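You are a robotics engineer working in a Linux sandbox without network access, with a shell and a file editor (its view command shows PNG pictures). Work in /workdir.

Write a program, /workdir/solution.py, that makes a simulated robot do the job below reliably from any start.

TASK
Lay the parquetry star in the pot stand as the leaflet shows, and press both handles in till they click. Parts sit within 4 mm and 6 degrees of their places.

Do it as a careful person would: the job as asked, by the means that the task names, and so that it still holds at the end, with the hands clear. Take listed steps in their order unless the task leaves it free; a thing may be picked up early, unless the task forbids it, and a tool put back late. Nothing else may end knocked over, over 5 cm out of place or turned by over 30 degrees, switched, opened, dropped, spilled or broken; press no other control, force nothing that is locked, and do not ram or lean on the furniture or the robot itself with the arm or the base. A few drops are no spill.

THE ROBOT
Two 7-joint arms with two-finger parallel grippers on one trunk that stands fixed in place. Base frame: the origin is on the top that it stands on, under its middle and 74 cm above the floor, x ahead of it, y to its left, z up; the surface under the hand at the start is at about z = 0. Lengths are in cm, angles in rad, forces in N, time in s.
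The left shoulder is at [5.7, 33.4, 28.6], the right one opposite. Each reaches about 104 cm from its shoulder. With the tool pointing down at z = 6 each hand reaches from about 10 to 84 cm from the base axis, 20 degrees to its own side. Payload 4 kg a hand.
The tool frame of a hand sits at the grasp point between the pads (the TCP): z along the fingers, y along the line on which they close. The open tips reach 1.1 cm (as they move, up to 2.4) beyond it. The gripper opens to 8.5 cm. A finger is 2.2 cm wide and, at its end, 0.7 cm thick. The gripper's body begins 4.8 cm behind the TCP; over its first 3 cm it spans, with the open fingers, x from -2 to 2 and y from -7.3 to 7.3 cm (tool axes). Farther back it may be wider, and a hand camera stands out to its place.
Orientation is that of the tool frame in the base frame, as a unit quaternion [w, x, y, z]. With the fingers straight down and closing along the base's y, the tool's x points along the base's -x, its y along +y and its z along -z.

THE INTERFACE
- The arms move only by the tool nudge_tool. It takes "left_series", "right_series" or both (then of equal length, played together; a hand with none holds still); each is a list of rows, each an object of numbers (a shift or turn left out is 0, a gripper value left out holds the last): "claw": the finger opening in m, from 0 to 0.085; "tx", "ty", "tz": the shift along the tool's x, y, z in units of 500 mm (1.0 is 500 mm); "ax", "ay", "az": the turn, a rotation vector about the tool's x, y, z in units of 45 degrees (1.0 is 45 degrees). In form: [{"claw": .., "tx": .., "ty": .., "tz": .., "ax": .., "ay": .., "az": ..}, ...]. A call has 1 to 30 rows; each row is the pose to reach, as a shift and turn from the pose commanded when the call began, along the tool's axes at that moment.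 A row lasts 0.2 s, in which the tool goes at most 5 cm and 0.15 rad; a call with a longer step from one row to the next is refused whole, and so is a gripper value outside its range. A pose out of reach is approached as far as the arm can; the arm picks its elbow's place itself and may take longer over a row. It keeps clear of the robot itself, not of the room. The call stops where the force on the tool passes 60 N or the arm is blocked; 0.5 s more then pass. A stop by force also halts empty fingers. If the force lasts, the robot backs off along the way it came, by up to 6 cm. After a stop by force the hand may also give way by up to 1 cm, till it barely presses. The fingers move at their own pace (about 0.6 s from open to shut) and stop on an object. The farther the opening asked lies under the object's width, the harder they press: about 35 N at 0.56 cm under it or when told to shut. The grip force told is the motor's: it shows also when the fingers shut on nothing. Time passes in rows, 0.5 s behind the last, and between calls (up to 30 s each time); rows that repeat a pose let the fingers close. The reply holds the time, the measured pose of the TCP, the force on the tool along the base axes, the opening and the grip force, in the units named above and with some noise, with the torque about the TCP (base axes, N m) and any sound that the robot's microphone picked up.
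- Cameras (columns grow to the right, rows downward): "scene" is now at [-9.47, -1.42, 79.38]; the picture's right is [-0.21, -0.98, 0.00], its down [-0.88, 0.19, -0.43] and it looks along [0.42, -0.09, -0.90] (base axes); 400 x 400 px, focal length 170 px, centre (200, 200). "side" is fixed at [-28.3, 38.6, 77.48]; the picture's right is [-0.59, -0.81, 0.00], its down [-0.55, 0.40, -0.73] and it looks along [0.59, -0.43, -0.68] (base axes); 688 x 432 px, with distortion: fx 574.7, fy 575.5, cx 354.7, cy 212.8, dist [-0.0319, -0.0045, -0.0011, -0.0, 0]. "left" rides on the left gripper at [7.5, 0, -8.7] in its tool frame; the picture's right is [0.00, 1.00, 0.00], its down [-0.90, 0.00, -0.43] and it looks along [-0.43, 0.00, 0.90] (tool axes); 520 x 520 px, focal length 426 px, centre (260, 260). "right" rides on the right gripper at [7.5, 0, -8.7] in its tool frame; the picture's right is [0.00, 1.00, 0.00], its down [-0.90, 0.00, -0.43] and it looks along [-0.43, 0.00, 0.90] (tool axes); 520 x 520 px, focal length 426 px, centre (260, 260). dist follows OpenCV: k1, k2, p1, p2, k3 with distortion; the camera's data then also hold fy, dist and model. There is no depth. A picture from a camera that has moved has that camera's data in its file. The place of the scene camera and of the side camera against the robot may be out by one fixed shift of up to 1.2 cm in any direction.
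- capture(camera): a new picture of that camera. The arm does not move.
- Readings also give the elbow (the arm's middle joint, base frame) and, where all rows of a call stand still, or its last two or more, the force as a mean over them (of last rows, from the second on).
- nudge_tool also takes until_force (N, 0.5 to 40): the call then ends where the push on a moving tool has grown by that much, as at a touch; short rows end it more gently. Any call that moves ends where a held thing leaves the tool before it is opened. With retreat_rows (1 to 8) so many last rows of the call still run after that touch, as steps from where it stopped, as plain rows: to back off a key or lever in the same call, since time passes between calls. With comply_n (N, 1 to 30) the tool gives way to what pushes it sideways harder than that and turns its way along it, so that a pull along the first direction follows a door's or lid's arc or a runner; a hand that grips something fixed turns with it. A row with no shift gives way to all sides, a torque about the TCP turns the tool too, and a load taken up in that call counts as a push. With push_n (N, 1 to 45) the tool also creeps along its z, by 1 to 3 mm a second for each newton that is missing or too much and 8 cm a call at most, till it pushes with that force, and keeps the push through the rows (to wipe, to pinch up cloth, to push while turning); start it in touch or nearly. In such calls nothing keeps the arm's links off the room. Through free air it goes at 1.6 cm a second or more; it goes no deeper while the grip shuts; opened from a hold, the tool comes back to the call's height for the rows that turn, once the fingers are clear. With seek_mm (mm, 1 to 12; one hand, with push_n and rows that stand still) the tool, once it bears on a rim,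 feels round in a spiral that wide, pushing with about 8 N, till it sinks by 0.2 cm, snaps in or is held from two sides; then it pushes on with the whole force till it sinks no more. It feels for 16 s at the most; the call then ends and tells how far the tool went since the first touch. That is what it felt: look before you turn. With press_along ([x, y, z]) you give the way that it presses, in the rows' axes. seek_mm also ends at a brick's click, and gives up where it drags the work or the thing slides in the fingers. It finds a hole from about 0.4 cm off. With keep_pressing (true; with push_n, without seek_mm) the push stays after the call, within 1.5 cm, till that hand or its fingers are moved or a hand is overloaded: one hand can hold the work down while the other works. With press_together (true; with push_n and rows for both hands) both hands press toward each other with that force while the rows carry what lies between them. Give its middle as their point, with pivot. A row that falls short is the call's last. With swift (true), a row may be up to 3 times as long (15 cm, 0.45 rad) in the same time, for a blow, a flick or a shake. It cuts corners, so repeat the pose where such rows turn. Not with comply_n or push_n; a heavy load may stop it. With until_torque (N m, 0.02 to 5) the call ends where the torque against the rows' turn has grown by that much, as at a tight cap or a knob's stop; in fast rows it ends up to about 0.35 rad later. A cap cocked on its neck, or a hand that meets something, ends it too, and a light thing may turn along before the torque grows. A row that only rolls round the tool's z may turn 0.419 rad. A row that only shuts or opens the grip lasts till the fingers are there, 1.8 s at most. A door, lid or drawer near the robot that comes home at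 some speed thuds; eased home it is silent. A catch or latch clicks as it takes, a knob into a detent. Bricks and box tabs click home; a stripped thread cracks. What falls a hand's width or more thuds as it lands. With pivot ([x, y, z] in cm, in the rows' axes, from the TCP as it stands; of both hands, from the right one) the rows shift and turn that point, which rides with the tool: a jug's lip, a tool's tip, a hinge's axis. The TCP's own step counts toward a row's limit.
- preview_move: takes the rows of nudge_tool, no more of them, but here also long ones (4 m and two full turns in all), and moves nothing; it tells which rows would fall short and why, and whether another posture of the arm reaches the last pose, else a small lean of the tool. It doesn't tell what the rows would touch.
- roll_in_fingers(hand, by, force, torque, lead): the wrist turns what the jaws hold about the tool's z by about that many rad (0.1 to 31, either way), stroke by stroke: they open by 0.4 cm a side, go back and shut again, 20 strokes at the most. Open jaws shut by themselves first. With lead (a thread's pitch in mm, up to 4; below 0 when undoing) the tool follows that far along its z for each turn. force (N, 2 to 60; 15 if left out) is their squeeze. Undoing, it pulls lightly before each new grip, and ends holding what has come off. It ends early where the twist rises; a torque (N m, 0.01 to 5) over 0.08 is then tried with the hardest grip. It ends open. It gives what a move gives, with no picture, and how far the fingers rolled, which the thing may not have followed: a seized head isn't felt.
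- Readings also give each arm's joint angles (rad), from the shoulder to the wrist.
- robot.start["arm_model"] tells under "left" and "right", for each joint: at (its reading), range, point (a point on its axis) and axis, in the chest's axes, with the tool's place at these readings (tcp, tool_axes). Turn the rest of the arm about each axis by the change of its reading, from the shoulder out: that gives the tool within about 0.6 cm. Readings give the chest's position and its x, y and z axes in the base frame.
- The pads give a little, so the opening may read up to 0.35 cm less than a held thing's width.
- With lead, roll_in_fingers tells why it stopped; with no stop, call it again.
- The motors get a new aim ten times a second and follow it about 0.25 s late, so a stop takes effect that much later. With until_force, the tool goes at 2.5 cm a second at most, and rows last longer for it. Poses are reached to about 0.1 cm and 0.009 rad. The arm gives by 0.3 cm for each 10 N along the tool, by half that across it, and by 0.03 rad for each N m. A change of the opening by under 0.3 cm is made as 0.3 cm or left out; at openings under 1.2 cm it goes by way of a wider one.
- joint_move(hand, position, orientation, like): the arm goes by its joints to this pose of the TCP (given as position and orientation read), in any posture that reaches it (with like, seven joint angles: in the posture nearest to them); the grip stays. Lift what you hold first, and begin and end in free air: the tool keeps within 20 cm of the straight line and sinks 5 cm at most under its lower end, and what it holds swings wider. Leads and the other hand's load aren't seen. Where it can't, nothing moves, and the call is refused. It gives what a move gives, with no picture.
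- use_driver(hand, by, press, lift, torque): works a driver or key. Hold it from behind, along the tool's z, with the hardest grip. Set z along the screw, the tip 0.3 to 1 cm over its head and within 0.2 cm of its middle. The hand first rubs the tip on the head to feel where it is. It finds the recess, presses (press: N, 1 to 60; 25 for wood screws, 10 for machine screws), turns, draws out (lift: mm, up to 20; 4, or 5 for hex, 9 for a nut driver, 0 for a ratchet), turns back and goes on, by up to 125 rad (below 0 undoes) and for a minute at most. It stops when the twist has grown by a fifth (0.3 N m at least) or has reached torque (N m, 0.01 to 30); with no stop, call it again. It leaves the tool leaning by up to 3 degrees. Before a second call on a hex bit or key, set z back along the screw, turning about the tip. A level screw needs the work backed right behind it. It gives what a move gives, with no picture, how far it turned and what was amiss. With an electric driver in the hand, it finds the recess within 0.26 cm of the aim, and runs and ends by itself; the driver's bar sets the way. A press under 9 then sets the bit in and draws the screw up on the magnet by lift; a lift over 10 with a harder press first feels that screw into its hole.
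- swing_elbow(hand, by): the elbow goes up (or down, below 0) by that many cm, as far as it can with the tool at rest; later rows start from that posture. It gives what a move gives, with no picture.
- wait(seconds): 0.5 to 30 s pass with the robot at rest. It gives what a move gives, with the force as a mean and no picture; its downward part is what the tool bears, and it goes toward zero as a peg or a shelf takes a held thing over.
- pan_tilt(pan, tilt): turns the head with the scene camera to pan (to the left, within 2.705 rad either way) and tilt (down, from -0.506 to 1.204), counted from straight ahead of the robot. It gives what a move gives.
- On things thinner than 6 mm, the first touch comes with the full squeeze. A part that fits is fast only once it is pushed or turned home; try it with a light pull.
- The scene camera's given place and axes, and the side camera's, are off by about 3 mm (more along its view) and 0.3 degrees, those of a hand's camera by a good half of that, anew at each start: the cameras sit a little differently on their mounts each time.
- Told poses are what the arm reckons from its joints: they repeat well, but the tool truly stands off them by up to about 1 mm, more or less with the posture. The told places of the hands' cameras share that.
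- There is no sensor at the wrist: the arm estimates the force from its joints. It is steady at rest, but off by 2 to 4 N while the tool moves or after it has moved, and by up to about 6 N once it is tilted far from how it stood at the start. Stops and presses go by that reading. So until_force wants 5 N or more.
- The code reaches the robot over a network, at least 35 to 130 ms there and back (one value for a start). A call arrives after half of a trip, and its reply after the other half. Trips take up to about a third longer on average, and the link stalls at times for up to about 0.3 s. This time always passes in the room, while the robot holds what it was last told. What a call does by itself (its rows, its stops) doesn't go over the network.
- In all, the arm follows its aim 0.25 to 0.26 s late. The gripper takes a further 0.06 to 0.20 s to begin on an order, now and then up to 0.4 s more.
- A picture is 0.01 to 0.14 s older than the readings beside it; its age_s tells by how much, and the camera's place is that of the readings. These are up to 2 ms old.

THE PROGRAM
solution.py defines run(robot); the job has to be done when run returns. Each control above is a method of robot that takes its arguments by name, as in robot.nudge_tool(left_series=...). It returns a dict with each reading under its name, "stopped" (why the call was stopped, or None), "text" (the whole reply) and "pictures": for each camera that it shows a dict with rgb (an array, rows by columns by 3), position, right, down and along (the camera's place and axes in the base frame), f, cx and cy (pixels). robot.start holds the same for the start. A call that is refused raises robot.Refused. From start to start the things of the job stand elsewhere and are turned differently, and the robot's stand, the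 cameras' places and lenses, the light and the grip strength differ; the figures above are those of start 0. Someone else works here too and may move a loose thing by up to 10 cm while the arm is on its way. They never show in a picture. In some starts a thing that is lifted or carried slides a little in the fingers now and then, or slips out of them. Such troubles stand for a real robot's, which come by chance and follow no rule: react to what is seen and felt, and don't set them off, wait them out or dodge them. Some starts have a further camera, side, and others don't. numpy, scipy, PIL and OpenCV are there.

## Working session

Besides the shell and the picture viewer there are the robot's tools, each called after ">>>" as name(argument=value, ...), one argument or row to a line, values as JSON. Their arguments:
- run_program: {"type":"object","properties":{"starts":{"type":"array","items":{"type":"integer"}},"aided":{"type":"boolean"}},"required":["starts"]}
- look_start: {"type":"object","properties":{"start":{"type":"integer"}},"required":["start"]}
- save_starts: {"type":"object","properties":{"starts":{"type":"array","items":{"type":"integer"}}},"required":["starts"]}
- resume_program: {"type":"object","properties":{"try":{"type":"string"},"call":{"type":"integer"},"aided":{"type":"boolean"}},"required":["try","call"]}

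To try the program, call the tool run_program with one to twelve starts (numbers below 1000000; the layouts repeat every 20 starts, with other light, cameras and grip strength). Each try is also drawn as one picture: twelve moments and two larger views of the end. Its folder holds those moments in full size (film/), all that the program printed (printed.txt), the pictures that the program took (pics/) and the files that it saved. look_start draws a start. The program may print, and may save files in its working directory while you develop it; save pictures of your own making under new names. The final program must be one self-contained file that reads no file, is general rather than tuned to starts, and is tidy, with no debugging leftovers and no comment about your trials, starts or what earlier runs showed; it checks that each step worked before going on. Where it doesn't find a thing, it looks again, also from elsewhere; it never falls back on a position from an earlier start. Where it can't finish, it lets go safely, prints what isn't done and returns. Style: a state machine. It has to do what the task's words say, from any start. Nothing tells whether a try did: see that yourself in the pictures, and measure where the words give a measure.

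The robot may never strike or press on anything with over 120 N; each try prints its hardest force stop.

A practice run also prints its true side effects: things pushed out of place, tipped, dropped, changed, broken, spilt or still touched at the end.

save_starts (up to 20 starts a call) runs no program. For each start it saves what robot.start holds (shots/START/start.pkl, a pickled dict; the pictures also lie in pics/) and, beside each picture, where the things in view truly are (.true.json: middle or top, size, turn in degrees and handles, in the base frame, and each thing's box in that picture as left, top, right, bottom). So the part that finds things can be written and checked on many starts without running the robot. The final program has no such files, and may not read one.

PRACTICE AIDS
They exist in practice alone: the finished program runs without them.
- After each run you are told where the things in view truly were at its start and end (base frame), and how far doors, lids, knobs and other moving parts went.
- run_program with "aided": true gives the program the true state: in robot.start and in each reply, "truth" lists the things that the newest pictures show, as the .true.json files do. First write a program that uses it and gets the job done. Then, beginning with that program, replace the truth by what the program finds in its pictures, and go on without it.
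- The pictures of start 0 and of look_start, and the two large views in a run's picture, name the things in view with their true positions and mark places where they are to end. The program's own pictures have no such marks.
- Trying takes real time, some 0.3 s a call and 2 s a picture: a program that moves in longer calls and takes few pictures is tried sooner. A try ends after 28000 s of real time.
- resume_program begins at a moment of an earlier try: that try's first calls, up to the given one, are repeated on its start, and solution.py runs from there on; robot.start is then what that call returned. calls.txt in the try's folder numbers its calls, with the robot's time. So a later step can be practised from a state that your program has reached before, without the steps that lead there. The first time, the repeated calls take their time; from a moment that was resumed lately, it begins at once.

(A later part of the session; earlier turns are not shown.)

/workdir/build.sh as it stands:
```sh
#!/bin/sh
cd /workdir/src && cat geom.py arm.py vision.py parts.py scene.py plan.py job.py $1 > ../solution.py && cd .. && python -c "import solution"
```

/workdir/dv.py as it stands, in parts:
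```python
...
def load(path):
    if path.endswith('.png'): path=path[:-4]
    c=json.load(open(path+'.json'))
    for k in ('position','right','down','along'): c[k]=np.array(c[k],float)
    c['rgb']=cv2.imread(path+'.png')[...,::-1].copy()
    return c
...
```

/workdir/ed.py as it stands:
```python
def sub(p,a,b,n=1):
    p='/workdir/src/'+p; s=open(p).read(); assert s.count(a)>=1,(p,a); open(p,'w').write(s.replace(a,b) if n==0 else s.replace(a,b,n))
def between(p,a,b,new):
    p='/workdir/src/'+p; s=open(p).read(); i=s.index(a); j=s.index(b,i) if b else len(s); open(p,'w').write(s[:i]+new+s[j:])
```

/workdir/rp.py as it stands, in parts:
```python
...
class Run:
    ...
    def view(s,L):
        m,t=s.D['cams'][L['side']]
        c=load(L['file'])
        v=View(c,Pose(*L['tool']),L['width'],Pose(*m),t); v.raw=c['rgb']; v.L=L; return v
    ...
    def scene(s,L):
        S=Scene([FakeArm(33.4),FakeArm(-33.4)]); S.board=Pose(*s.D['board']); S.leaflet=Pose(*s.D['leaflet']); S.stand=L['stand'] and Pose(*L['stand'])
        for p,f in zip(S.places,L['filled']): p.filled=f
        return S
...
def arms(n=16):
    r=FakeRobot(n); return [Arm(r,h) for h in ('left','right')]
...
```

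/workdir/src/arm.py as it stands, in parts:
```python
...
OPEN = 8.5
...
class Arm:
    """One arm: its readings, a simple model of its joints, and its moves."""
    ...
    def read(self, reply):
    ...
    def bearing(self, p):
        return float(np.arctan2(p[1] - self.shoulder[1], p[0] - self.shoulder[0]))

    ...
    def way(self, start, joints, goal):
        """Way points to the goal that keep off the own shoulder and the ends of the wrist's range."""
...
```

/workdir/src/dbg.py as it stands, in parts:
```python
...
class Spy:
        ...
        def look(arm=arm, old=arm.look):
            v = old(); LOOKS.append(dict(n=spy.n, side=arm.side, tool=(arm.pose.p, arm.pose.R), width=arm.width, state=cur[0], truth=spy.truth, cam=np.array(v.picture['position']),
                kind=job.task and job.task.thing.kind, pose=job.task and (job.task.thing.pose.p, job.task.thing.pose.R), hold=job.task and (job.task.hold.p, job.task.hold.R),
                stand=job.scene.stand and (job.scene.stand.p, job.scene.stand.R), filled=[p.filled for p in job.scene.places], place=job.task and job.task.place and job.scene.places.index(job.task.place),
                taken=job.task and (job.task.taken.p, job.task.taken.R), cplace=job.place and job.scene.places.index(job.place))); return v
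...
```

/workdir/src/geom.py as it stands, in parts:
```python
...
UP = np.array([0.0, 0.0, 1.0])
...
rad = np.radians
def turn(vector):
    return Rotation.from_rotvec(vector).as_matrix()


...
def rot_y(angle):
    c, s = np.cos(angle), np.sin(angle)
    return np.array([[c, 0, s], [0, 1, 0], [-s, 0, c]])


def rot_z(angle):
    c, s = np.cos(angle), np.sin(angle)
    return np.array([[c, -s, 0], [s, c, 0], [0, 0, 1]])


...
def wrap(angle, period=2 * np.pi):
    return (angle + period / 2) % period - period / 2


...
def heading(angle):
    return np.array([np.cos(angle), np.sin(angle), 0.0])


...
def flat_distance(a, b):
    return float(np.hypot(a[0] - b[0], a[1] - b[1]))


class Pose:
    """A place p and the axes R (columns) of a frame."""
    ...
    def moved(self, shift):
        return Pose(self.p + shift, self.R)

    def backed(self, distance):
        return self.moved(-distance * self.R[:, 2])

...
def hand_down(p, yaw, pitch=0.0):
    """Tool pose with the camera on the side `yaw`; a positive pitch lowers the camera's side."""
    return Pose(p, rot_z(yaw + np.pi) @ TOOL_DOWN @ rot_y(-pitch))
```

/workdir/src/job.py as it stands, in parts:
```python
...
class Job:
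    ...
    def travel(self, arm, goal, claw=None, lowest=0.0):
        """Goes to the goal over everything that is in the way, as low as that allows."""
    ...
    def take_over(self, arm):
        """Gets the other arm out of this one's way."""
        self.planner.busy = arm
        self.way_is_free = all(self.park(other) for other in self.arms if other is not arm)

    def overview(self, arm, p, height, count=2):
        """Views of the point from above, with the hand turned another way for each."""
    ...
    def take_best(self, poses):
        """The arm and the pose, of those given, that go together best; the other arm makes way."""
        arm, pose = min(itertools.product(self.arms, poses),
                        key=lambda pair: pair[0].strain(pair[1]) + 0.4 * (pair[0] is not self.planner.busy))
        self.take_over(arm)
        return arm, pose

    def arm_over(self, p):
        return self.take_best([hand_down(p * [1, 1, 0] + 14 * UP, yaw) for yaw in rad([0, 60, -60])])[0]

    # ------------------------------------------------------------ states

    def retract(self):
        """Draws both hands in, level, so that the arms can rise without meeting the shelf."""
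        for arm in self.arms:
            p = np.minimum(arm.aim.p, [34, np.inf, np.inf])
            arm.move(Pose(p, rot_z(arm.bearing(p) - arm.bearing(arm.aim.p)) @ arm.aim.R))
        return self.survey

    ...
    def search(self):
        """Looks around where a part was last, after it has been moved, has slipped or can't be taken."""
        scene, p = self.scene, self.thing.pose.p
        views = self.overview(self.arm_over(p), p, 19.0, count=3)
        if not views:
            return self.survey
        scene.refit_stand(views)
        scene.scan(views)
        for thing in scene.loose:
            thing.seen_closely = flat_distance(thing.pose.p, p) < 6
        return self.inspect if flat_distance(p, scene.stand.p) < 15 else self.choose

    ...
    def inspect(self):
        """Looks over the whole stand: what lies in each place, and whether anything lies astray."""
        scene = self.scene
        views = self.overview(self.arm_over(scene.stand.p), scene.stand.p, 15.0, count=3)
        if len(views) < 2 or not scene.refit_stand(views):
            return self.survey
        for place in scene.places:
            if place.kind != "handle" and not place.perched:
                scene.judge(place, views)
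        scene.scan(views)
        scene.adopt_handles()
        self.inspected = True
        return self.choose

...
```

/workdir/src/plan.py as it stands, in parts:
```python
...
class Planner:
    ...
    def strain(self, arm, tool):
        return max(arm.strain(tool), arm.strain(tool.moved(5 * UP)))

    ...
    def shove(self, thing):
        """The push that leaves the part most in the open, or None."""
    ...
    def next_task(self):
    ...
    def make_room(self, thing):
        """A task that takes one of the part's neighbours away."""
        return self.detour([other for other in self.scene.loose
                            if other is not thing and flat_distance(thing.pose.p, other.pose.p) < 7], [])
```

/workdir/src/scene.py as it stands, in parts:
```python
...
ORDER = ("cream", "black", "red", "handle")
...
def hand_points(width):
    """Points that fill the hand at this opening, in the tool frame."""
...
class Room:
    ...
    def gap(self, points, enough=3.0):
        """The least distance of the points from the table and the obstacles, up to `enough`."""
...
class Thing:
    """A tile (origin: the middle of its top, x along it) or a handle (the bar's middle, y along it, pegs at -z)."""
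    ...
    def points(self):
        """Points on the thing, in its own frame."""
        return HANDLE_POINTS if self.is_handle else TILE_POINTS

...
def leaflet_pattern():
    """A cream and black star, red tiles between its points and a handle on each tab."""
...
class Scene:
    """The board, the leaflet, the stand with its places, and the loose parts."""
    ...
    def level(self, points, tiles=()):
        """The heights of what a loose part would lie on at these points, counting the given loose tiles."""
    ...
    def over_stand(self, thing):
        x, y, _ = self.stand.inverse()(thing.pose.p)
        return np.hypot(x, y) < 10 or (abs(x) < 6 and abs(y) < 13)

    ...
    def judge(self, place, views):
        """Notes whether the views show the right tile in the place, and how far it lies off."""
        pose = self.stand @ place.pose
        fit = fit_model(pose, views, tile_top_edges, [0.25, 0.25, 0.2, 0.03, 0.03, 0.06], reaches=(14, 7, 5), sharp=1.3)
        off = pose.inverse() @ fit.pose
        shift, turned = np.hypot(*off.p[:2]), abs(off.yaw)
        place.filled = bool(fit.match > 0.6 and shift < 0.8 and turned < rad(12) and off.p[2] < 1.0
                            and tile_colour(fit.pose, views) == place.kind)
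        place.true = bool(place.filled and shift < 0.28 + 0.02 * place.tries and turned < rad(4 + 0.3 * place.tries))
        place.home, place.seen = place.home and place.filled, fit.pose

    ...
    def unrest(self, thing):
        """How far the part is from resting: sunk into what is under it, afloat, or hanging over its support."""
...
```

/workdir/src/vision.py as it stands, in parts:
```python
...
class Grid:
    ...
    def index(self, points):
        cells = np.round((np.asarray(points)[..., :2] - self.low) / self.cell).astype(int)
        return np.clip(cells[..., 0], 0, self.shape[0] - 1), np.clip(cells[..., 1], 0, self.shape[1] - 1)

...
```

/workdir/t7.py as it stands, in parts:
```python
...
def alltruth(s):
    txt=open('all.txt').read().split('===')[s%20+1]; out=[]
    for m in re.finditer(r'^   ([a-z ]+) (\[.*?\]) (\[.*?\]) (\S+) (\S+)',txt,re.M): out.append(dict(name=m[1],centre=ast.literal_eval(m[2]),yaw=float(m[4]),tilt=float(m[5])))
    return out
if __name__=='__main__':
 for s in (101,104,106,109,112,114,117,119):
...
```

```bash
cd /workdir && sed -n 200,245p runs/025_start318/calls.txt | tr '\n' ';' | cut -c1-900; cat > w1.py <<'E'
from rp import *
A=arms(18)
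p=np.array([19.6,-35.7,0])
for a in A:
    print(a.side,[round(a.strain(hand_down(p+14*UP,y)),2) for y in rad([0,60,-60])])
    for z in (11,15,19,27):
        print(z,[round(a.strain(hand_down(p+z*UP,y)),2) for y in rad(np.arange(-180,180,30))])
E
python w1.py
```

```text
200 316.8 s nudge_tool;201 317.5 s nudge_tool;202 319.6 s nudge_tool;203 320.8 s nudge_tool;204 322.2 s swing_elbow;205 322.2 s preview_move;206 329.0 s nudge_tool;207 330.8 s nudge_tool;208 331.6 s swing_elbow;209 331.7 s preview_move;210 334.9 s nudge_tool;211 334.9 s capture;212 336.4 s swing_elbow;213 336.5 s preview_move;214 339.0 s nudge_tool;215 339.1 s capture;216 339.2 s preview_move;217 341.7 s nudge_tool;218 341.8 s capture;219 341.8 s preview_move;220 344.4 s nudge_tool;221 344.4 s capture;222 344.6 s preview_move;223 349.7 s nudge_tool;224 351.0 s swing_elbow;225 351.1 s preview_move;226 354.6 s nudge_tool;227 354.6 s capture;228 355.9 s swing_elbow;229 356.0 s preview_move;230 358.6 s nudge_tool;231 358.6 s capture;232 359.8 s swing_elbow;233 359.8 s preview_move;234 362.4 s nudge_tool;235 362.4 s capture;236 364.1 s swing_elbow;237 364.2 s preview_move;238 366.8 s nudge_to
left [1.39, 1.84, 1.37]
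11 [inf, inf, 1.24, 1.13, 1.13, 1.13, 1.16, 1.31, 1.6, 2.03, inf, inf]
15 [inf, inf, 1.58, 1.47, 1.47, 1.47, 1.49, 1.65, 1.94, 2.36, inf, inf]
19 [inf, inf, 2.32, 2.2, 2.2, 2.2, 2.23, 2.38, 2.68, 3.1, inf, inf]
27 [inf, inf, inf, inf, inf, inf, inf, inf, inf, inf, inf, inf]
right [inf, inf, inf]
11 [inf, inf, inf, inf, inf, inf, inf, inf, inf, inf, inf, inf]
15 [inf, inf, inf, inf, inf, inf, inf, inf, inf, inf, inf, inf]
19 [inf, inf, inf, inf, inf, inf, inf, inf, inf, inf, inf, inf]
27 [inf, inf, 0.95, 0.69, 0.66, 0.66, 0.66, 0.66, 0.67, 0.79, inf, inf]
```

```bash
cd /workdir && cat ed.py && cat > e2.py <<'E'
from ed import *
between('src/job.py','    def overview(self','    def take_best(self','''    def overview(self, arm, p, height, count=2):
        """Views of the point from above, with the hand turned another way for each; it leans only where it must."""
        views, room, yaw = [], self.scene.room(), arm.aim.yaw
        across = np.cross(heading(arm.bearing(p)), UP)
        for lean, z, turned in itertools.product(rad([0, 22, -22]), (height, height + 8),
                                                 rad([0, 40, -40, 80, -80, 120, -120, 160, -160])):
            pose = Pose(p * [1, 1, 0], turn(lean * across) @ hand_down(p, yaw + turned).R).backed(z)
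            if (len(views) < count and all(abs(wrap(pose.yaw - view.tool.yaw)) > rad(70) for view in views)
                    and arm.strain(pose) < 1.2 and room.gap(pose(hand_points(OPEN))) > 1
                    and self.travel(arm, pose, claw=None if self.holding else OPEN)):
                views.append(arm.look())
        return views

''')
E
python e2.py; cat > w2.py <<'E'
from rp import *
R=Run('025_start318'); S=R.scene(R.looks[20]); A=arms(18); room=S.room()
def nviews(arm,p,height,yaw=0):
    V=[];across=np.cross(heading(arm.bearing(p)),UP)
    for lean,z,turned in itertools.product(rad([0,22,-22]),(height,height+8),rad([0,40,-40,80,-80,120,-120,160,-160])):
        pose=Pose(p*[1,1,0],turn(lean*across)@hand_down(p,yaw+turned).R).backed(z)
        if len(V)<3 and all(abs(wrap(pose.yaw-v.yaw))>rad(70) for v in V) and arm.strain(pose)<1.2 and room.gap(pose(hand_points(OPEN)))>1: V.append(pose)
    return len(V)
print('leaflet',S.leaflet.p)
for x in range(52,2,-3):
    s=''
    for y in range(66,-67,-3):
        p=np.array([x,y,0.])
        arm=min(itertools.product(A,rad([0,60,-60])),key=lambda q:q[0].strain(hand_down(p+14*UP,q[1])))[0]
        n=nviews(arm,p,19); o=nviews(A[1-A.index(arm)],p,19) if n==0 else 0
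        s+=str(n) if n else 'o' if o else '.'
    print(f'{x:3d}',s)
E
python w2.py
```

```text
def sub(p,a,b,n=1):
    p='/workdir/src/'+p; s=open(p).read(); assert s.count(a)>=1,(p,a); open(p,'w').write(s.replace(a,b) if n==0 else s.replace(a,b,n))
def between(p,a,b,new):
    p='/workdir/src/'+p; s=open(p).read(); i=s.index(a); j=s.index(b,i) if b else len(s); open(p,'w').write(s[:i]+new+s[j:])
leaflet [44.47 -8.22  0.  ]
 52 333333333333333333333333333333333333333333333
 49 333333333333333333333333333333333333333333333
 46 333333333333333333333333333333333333333333333
 43 333333333333333333333333333333333333333333333
 40 333333333333333333333333333333333333333333333
 37 333333333333333333333333333333333333333333333
 34 333333333333333333333333333333333333333333333
 31 333333333333333333333333333333333333333333333
 28 333333333333333333333333333333333333333333333
 25 333333333333333333333333333333333333333333333
 22 333333333333333333333333333333333332233333333
 19 333333333333333333333333333333333331oo3333333
 16 3333333333333333333333333333333333ooooo333333
 13 3333333333333332333333333333323332oooooo33333
 10 333333333333333223323333o23322o322oooooo33333
  7 33333333333333.2233.......3322.ooooooooo33333
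  4 3333333333.....2233.......3322.....ooooo33333Traceback (most recent call last):
  File "/workdir/e2.py", line 2, in <module>
    between('src/job.py','    def overview(self','    def take_best(self','''    def overview(self, arm, p, height, count=2):
    ~~~~~~~^^^^^^^^^^^^^^^^^^^^^^^^^^^^^^^^^^^^^^^^^^^^^^^^^^^^^^^^^^^^^^^^^^^^^^^^^^^^^^^^^^^^^^^^^^^^^^^^^^^^^^^^^^^^^^^^^^
            """Views of the point from above, with the hand turned another way for each; it leans only where it must."""
            ^^^^^^^^^^^^^^^^^^^^^^^^^^^^^^^^^^^^^^^^^^^^^^^^^^^^^^^^^^^^^^^^^^^^^^^^^^^^^^^^^^^^^^^^^^^^^^^^^^^^^^^^^^^^
    ...<10 lines>...
    
    
    ''')
    ^^^^
  File "/workdir/ed.py", line 4, in between
    p='/workdir/src/'+p; s=open(p).read(); i=s.index(a); j=s.index(b,i) if b else len(s); open(p,'w').write(s[:i]+new+s[j:])
                           ~~~~^^^
FileNotFoundError: [Errno 2] No such file or directory: '/workdir/src/src/job.py'
```

```bash
cd /workdir && sed -i "s#'src/job.py'#'job.py'#" e2.py && cat >> e2.py <<'E'
between('job.py','    def arm_over(self','    # ------------------------------------------------------------ states','''    def look_over(self, p, height):
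        """Views of the point from three sides, by the arm that reaches there best or else by the other."""
        poses = [hand_down(p * [1, 1, 0] + 14 * UP, yaw) for yaw in rad([0, 60, -60])]
        for arm in sorted(self.arms, key=lambda arm: min(self.effort(arm, pose) for pose in poses)):
            self.take_over(arm)
            views = self.overview(arm, p, height, count=3)
            if views:
                return views
        return []

''')
between('job.py','    def take_best(self','    def look_over(self','''    def effort(self, arm, pose):
        return arm.strain(pose) + 0.4 * (arm is not self.planner.busy)

    def take_best(self, poses):
        """The arm and the pose, of those given, that go together best; the other arm makes way."""
        arm, pose = min(itertools.product(self.arms, poses), key=lambda pair: self.effort(*pair))
        self.take_over(arm)
        return arm, pose

''')
sub('job.py','self.overview(self.arm_over(p), p, 19.0, count=3)','self.look_over(p, 19.0)')
sub('job.py','self.overview(self.arm_over(scene.stand.p), scene.stand.p, 15.0, count=3)','self.look_over(scene.stand.p, 15.0)')
E
python e2.py && grep -n arm_over src/*.py; cat t13.py
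```

```text
from t7 import *
class R:
    def __init__(s,k): s.start=pickle.load(open(f'shots/{k}/start.pkl','rb'))
def hpose(c,yaw,tilt):
    R=rot_z(rad(yaw))@rot_y(rad(tilt)); return Pose(np.array(c)+R[:,2]*1.7,R)
for s in range(20):
    T=alltruth(s); r=R(s); arms=[Arm(r,h) for h in('left','right')]; S=Scene(arms); t0=time.time()
    st=[t for t in T if 'stand' in t['name']][0]['centre']; S.stand=Pose([*st[:2],2.6]); S.board=Pose([*st[:2],.9])
    L=[t for t in T if 'leaf' in t['name']]; S.leaflet=Pose([*L[0]['centre'][:2],0],rot_z(rad(L[0]['yaw']+90)))@Pose([-9.65,0,0]) if L else Pose([st[0]+19,st[1],0])
    for t in T:
        if 'diamond' in t['name']: S.loose.append(Thing(t['name'].split()[0],Pose(np.array(t['centre'])+[0,0,.65 if t['tilt']==0 else 1.0],rot_z(rad(t['yaw'])))))
        if 'handle' in t['name']: S.loose.append(Thing('handle',hpose(t['centre'],t['yaw'],t['tilt'])))
    P=Planner(S,arms); out=[]; mx=0
    for k in range(25):
        if not S.open_places(): break
        t1=time.time(); t=P.next_task(); mx=max(mx,time.time()-t1)
        if t is None: g=[list(P.grasps(x,S.room(x))) for x in S.loose if x.kind==S.open_places()[0].kind][0]; out.append(f'NONE {len(g)} {len(list(P.spots([30,0],S.room())))} {[p.pose.p[1] for p in S.open_places()]} {st}'+str([(x.kind,x.pose.p) for x in S.loose if x.kind==S.open_places()[0].kind])); break
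        if t.place: t.place.filled=True; S.loose.remove(t.thing)
        else: t.thing.pose=t.goal
        if t.cost>1.2 or not t.place or t.thing.is_handle: out.append(f"{t.thing.kind[0]}{t.arm.side[0].upper()}{t.cost:.1f}{'' if t.place else '*'}{'SWING' if t.swings else ''}")
    print(s,len(T),' '.join(out),round(mx,1))
```

```bash
cd /workdir && nproc && cat > w3.py <<'E'
import sys
from t7 import *
from multiprocessing import Pool
class R:
    def __init__(s,k): s.start=pickle.load(open(f'shots/{k}/start.pkl','rb'))
def hpose(c,yaw,tilt):
    R=rot_z(rad(yaw))@rot_y(rad(tilt)); return Pose(np.array(c)+R[:,2]*1.7,R)
def build(s):
    T=alltruth(s); r=R(s); arms=[Arm(r,h) for h in('left','right')]; S=Scene(arms)
    st=[t for t in T if 'stand' in t['name']][0]['centre']; S.stand=Pose([*st[:2],2.6]); S.board=Pose([*st[:2],.9])
    L=[t for t in T if 'leaf' in t['name']]; S.leaflet=Pose([*L[0]['centre'][:2],0],rot_z(rad(L[0]['yaw']+90)))@Pose([-9.65,0,0]) if L else Pose([st[0]+19,st[1],0])
    for t in T:
        if 'diamond' in t['name']: S.loose.append(Thing(t['name'].split()[0],Pose(np.array(t['centre'])+[0,0,.65 if t['tilt']==0 else 1.0],rot_z(rad(t['yaw'])))))
        if 'handle' in t['name']: S.loose.append(Thing('handle',hpose(t['centre'],t['yaw'],t['tilt'])))
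    return S,arms
def case(k):
    rng=np.random.default_rng(k); s=int(rng.integers(20)); S,arms=build(s)
    kind=rng.choice(['cream','black','red','red','handle']); n=ORDER.index(kind)
    # lay all earlier kinds and all but one of this kind
    for p in S.places:
        if ORDER.index(p.kind)<n: p.filled=True
    own=[p for p in S.places if p.kind==kind]; rng.shuffle(own)
    for p in own[1:]: p.filled=True
    src=[t for t in S.loose if t.kind==kind]; src=src[int(rng.integers(len(src)))]
    S.loose=[t for t in S.loose if ORDER.index(t.kind)>n]
    room=S.room(); edge=kind!='handle' and rng.random()<.35
    for _ in range(200):
        u=rng.random(); p=(src.pose.p*u+S.stand.p*(1-u))*[1,1,0]+np.append(rng.normal(0,2.5,2),0); yaw=rng.uniform(0,6.28)
        Rm=rot_z(yaw)@(rot_y(np.pi/2) if kind=='handle' else turn(rad(90)*heading(rad(30))) if edge else np.eye(3))
        t=Thing(kind,Pose(p,Rm)); t.pose=Pose(p-Rm@t.middle,Rm); pts=t.pose(t.middle+t.body); lv=S.level(pts)
        t.pose=t.pose.moved((lv-pts[:,2]).max()*UP)
        if S.unrest(t)<.15 and room.gap(t.pose(t.points())+.1*UP)>0: break
    else: return None
    S.loose.append(t); P=Planner(S,arms); t0=time.time(); task=P.next_task()
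    res='direct' if task and task.place else 'detour' if task else 'shove' if P.shove(t) else 'room' if P.make_room(t) else 'NONE'
    if task and task.swings: res+='+swing'
    return k,s,kind,edge,t.pose(t.middle),S.stand.p,res,time.time()-t0,S.over_stand(t)
if __name__=='__main__':
    from collections import Counter
    out=[o for o in Pool(os.cpu_count()).map(case,range(int(sys.argv[1])),1) if o]
    print(Counter((o[2]=='handle',bool(o[3]),bool(o[8]),o[6]) for o in out), max(o[7] for o in out))
    for o in out:
        if o[6] in('NONE','room') or (o[6]=='shove' and not o[3]): print(o[:4],o[4],o[5][:2],o[6],o[8])
E
time python w3.py 300
```

```text
2
Counter({(False, False, True, 'direct'): 70, (False, False, False, 'direct'): 63, (False, True, False, 'shove'): 45, (False, True, True, 'shove'): 43, (True, False, False, 'direct'): 31, (True, False, False, 'detour'): 25, (True, False, True, 'direct'): 10, (True, False, True, 'detour'): 8, (False, False, False, 'detour'): 4, (True, False, False, 'detour+swing'): 1}) 8.989394664764404
real	2m42.286s
user	5m18.095s
sys	0m0.860s
```

```bash
cd /workdir && ./build.sh dbg.py && awk '/^ *[0-9]+ +[0-9]+s/{n=$1} n>=150 && n<=260' runs/025_start326/log.txt | cut -c1-200 | grep -E 'check|slide|feel' | head; grep -n 'lay>check\|check>' runs/025_start326/log.txt | grep 'check>' | cut -c1-150
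```

```text
 150   245s lay>check  hold [ 0.06 -0.01  0.01] [-0.17  0.65 -0.13] stand [ 26.99 -14.9    2.54] 0.1 cpu 0.2
 156   251s check>choose err [ 0.12 -0.04 -0.13] yaw 0.1 tilt 0.0/0 off [ 0.02 -0.28  0.18] 0.3 cpu 0.2
 162   251s choose>feel  cpu 0.0
 162   262s feel>choose err [ 0.12 -0.14 -0.13] yaw 0.1 tilt 0.0/0 cpu 0.1
 168   262s choose>slide  cpu 0.0
 168   271s slide>check  cpu 0.0
 174   278s check>choose err [ 0.07 -0.02 -0.11] yaw 1.0 tilt 0.0/0 off [-0.01 -0.01  0.11] -1.1 cpu 0.2
 180   278s choose>feel  cpu 0.0
 180   286s feel>choose err [ 0.07 -0.02 -0.11] yaw 1.0 tilt 0.0/0 cpu 0.0
 199   312s lay>check  hold [0.16 0.03 0.22] [ 0.48 -3.79 -0.24] stand [ 26.94 -15.02   2.52] 0.1 cpu 0.2
9:  56   113s check>choose err [ 0.03  0.   -0.07] yaw -1.0 tilt 0.0/0 off [-0.03  0.06  0.22] 0.6 cpu 0.3
18:  89   156s check>choose err [-0.    0.09 -0.11] yaw -0.0 tilt 0.0/0 off [-0.   -0.    0.26] -0.5 cpu 0.3
27: 124   212s check>choose err [ 0.07 -0.16 -0.12] yaw 1.0 tilt 0.0/0 off [-0.06 -0.07  0.21] -0.3 cpu 0.3
36: 156   251s check>choose err [ 0.12 -0.04 -0.13] yaw 0.1 tilt 0.0/0 off [ 0.02 -0.28  0.18] 0.3 cpu 0.2
41: 174   278s check>choose err [ 0.07 -0.02 -0.11] yaw 1.0 tilt 0.0/0 off [-0.01 -0.01  0.11] -1.1 cpu 0.2
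50: 206   321s check>choose err [-0.06 -0.03 -0.13] yaw 0.0 tilt 0.0/0 off [0.06 0.06 0.01] -0.0 cpu 0.2
59: 245   374s check>choose err [ 0.03  0.1  -0.09] yaw 1.1 tilt 0.0/0 off [ 0.   -0.14  0.22] -0.3 cpu 0.2
68: 282   428s check>choose err [ 0.03  0.04 -0.11] yaw 0.1 tilt 0.0/0 off [-0.02 -0.01  0.05] -1.0 cpu 0.2
77: 321   477s check>choose err [-0.16  0.21 -0.11] yaw -1.0 tilt 0.0/0 off [0.18 0.11 0.06] 0.2 cpu 0.2
86: 361   534s check>choose err [-0.16 -0.03 -0.11] yaw -1.1 tilt 0.0/0 off [ 0.13 -0.11  0.22] 0.1 cpu 0.2
95: 394   575s check>choose err [-0.03  0.01 -0.03] yaw -0.1 tilt 0.0/0 off [ 0.01 -0.09  0.2 ] 0.1 cpu 0.2
104: 432   634s check>choose err [-0.15  0.08 -0.12] yaw -0.1 tilt 0.0/0 off [-0.01  0.02  0.04] -0.2 cpu 0.2
117: 491   719s check>choose err [ 0.01  0.1  -0.12] yaw -0.2 tilt 0.0/0 off [-0.13 -0.06  0.16] -1.2 cpu 0.2
```

>>> resume_program(
  try="025_start318",
  call=203,
  aided=true,
)

```text
start 318: the program ran to its end; ended at 1280 s after 676 calls; force stops 0; side effects: none; picture: runs/026_start318/film.png
truly, at the start (base frame, cm): cream diamond middle [27.1, 27.6, 1.2], turned 97.0 degrees; black diamond middle [15.9, 5.8, 1.6], turned -153.0 degrees; cream diamond middle [18.2, -33.7, 1.6], turned -14.0 degrees; black diamond middle [27.0, -27.1, 1.6], turned 24.0 degrees; cream diamond middle [35.8, 6.5, 1.6], turned -8.0 degrees; black diamond middle [35.8, -33.7, 1.6], turned -8.0 degrees; red diamond middle [27.0, 7.1, 1.6], turned 24.0 degrees; red diamond middle [18.2, 13.7, 1.6], turned -14.0 degrees; red diamond middle [38.7, 21.1, 1.6], turned -63.0 degrees; red diamond middle [18.2, -26.5, 1.6], turned -14.0 degrees; red diamond middle [35.8, -26.5, 1.6], turned -8.0 degrees; red diamond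 middle [27.0, -34.3, 1.6], turned 24.0 degrees; bar handle middle [32.6, 24.0, 1.5], turned -150.0 degrees; bar handle middle [34.3, -41.7, 1.5], turned 54.0 degrees; parquetry leaflet middle [54.0, -9.3, 13.3], turned -96.0 degrees; pot stand middle [27.0, -10.0, 1.8], turned -90.0 degrees
truly, at the end (base frame, cm): cream diamond middle [24.0, -8.1, 2.6], turned 150.0 degrees; black diamond middle [30.2, -11.7, 2.6], turned 150.0 degrees; cream diamond middle [27.1, -13.5, 2.6], turned -90.0 degrees; black diamond middle [27.1, -6.4, 2.6], turned -90.0 degrees; cream diamond middle [30.2, -8.1, 2.6], turned 30.0 degrees; black diamond middle [23.9, -11.8, 2.6], turned 30.0 degrees; red diamond middle [30.2, -4.5, 2.6], turned -30.0 degrees; red diamond middle [23.8, -4.6, 2.6], turned 31.0 degrees; red diamond middle [30.3, -15.3, 2.6], turned -149.0 degrees; red diamond middle [20.9, -9.9, 2.6], turned -90.0 degrees; red diamond middle [33.3, -10.0, 2.6], turned 90.0 degrees; red diamond middle [24.0, -15.4, 2.6], turned -30.0 degrees; bar handle middle [27.0, -0.2, 3.8], turned 90.0 degrees; bar handle middle [27.1, -19.8, 3.8], turned -90.0 degrees
The star is laid and both handles have clicked.
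1280s sim 913s real {'retract': 1, 'survey': 1, 'inspect': 4, 'feel': 15, 'search': 3, 'shove': 1, 'approach': 13, 'pick': 13, 'lay': 10, 'lost': 1, 'slide': 3, 'insert': 2, 'press': 2}
```

```bash
cd /workdir && ls runs/025_start326 runs/025_start326/film | head -30; cat > w4.py <<'E'
from rp import *
import sys
E=[]
for d in sorted(glob.glob('runs/02[2-9]_*')+glob.glob('runs/018*')+glob.glob('runs/019*')+glob.glob('runs/03*')):
    if not os.path.exists(d+'/looks.pkl') or 'laid and' not in open(d+'/printed.txt').read(): continue
    D=pickle.load(open(d+'/looks.pkl','rb')); T={}
    if not D['looks'][-1]['truth']: continue
    tr=D['looks'][-1]['truth']; st=[t for L in D['looks'] for t in L['truth'] if 'stand' in t['name']][-1]
    c=np.array(st['centre']); e=[]
    for p in leaflet_pattern():
        if p.kind=='handle': continue
        P=c+rot_z(rad(st['yaw']+90))@p.pose.p
        ts=[t for t in tr if p.kind in t['name']]
        if ts:
            t=min(ts,key=lambda t:flat_distance(t['centre'],P)); e.append(flat_distance(t['centre'],P))
    E+=e; print(os.path.basename(d),c[:2],len(e),np.sort(e)[-3:])
E=np.array(E); E=E[E<1]; print(len(E),np.percentile(E,[50,90,99,100]))
E
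python w4.py
```

```text
runs/025_start326:
calls.txt
film
film.png
log.txt
looks.pkl
pics
printed.txt
solution.py

runs/025_start326/film:
00_0s.png
01_43s.png
02_95s.png
03_135s.png
04_171s.png
05_238s.png
06_298s.png
07_422s.png
08_524s.png
09_726s.png
10_895s.png
11_1004s.png
018_start204 [ 32. -10.] 12 [0.13 0.14 0.17]
018_start205 [32.  0.] 12 [0.17 0.22 0.25]
018_start207 [ 32. -10.] 12 [0.13 0.16 0.19]
018_start208 [32. -5.] 12 [0.14 0.15 0.15]
018_start210 [ 32. -10.] 12 [0.11 0.13 0.16]
018_start212 [27. -5.] 12 [0.19 0.19 0.22]
018_start213 [ 32. -10.] 12 [0.15 0.15 0.22]
019_start215 [ 32. -10.] 12 [0.13 0.19 0.22]
019_start216 [32.  0.] 12 [0.1  0.13 0.15]
019_start217 [32.  0.] 12 [0.2  0.22 0.22]
019_start220 [32. -5.] 12 [0.16 0.22 0.23]
019_start231 [32. -5.] 12 [0.17 0.22 0.25]
022_start302 [27. -5.] 12 [0.15 0.15 0.2 ]
022_start306 [ 27. -15.] 12 [0.12 0.14 0.19]
022_start309 [32.  5.] 12 [0.16 0.17 0.17]
022_start311 [32. -5.] 12 [0.08 0.1  0.1 ]
022_start313 [ 32. -10.] 12 [0.16 0.22 0.28]
022_start319 [32.  0.] 12 [0.13 0.14 0.26]
023_start301 [32. -5.] 12 [0.14 0.15 0.15]
023_start303 [32. -5.] 12 [0.1  0.1  0.14]
023_start305 [32.  0.] 12 [0.13 0.16 0.17]
023_start307 [ 32. -10.] 12 [0.1  0.1  0.12]
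023_start310 [ 32. -10.] 12 [0.1  0.11 0.16]
023_start312 [27. -5.] 12 [0.1  0.11 0.2 ]
024_start312 [27. -5.] 12 [0.08 0.1  0.1 ]
025_start300 [32. -5.] 12 [0.13 0.16 0.17]
025_start304 [ 32. -10.] 12 [0.12 0.13 0.15]
025_start308 [32. -5.] 12 [0.1  0.13 0.16]
025_start314 [ 32. -10.] 12 [0.1  0.11 0.13]
025_start315 [ 32. -10.] 12 [0.14 0.14 0.16]
025_start316 [32.  0.] 12 [0.1  0.13 0.16]
025_start317 [32.  0.] 12 [0.1  0.14 0.17]
025_start326 [ 27. -15.] 12 [0.16 0.17 0.32]
026_start318 [ 27.1 -10. ] 12 [0.14 0.16 0.16]
408 [0.08 0.16 0.25 0.32]
```

```bash
cd /workdir && python - <<'E'
from ed import *
sub('scene.py','shift < 0.28 + 0.02 * place.tries','shift < 0.25 + 0.025 * place.tries')
E
./build.sh dbg.py && awk 'length>120' src/*.py | grep -v 'LOG\|info' | head
```

```text
            v = old(); LOOKS.append(dict(n=spy.n, side=arm.side, tool=(arm.pose.p, arm.pose.R), width=arm.width, state=cur[0], truth=spy.truth, cam=np.array(v.picture['position']),
                kind=job.task and job.task.thing.kind, pose=job.task and (job.task.thing.pose.p, job.task.thing.pose.R), hold=job.task and (job.task.hold.p, job.task.hold.R),
                stand=job.scene.stand and (job.scene.stand.p, job.scene.stand.R), filled=[p.filled for p in job.scene.places], place=job.task and job.task.place and job.scene.places.index(job.task.place),
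                taken=job.task and (job.task.taken.p, job.task.taken.R), cplace=job.place and job.scene.places.index(job.place))); return v
    names = [n for n in 'retract correct survey choose approach refuse search pick lost carry align put_aside lay withdraw check insert press review inspect regain_stand nudge feel relocate shove slide'.split() if hasattr(job, n)]
                o = unit(t.goal.p * [1, 1, 0]); t.goal = t.goal.moved(rng.uniform(.1, .45) * o + rng.uniform(-.2, .2) * np.cross(UP, o))
    pickle.dump(dict(looks=LOOKS, cams={a.side: (pk(a.mount), a.tint) for a in job.arms}, board=pk(S.board), leaflet=pk(S.leaflet)), open('looks.pkl', 'wb'))
```

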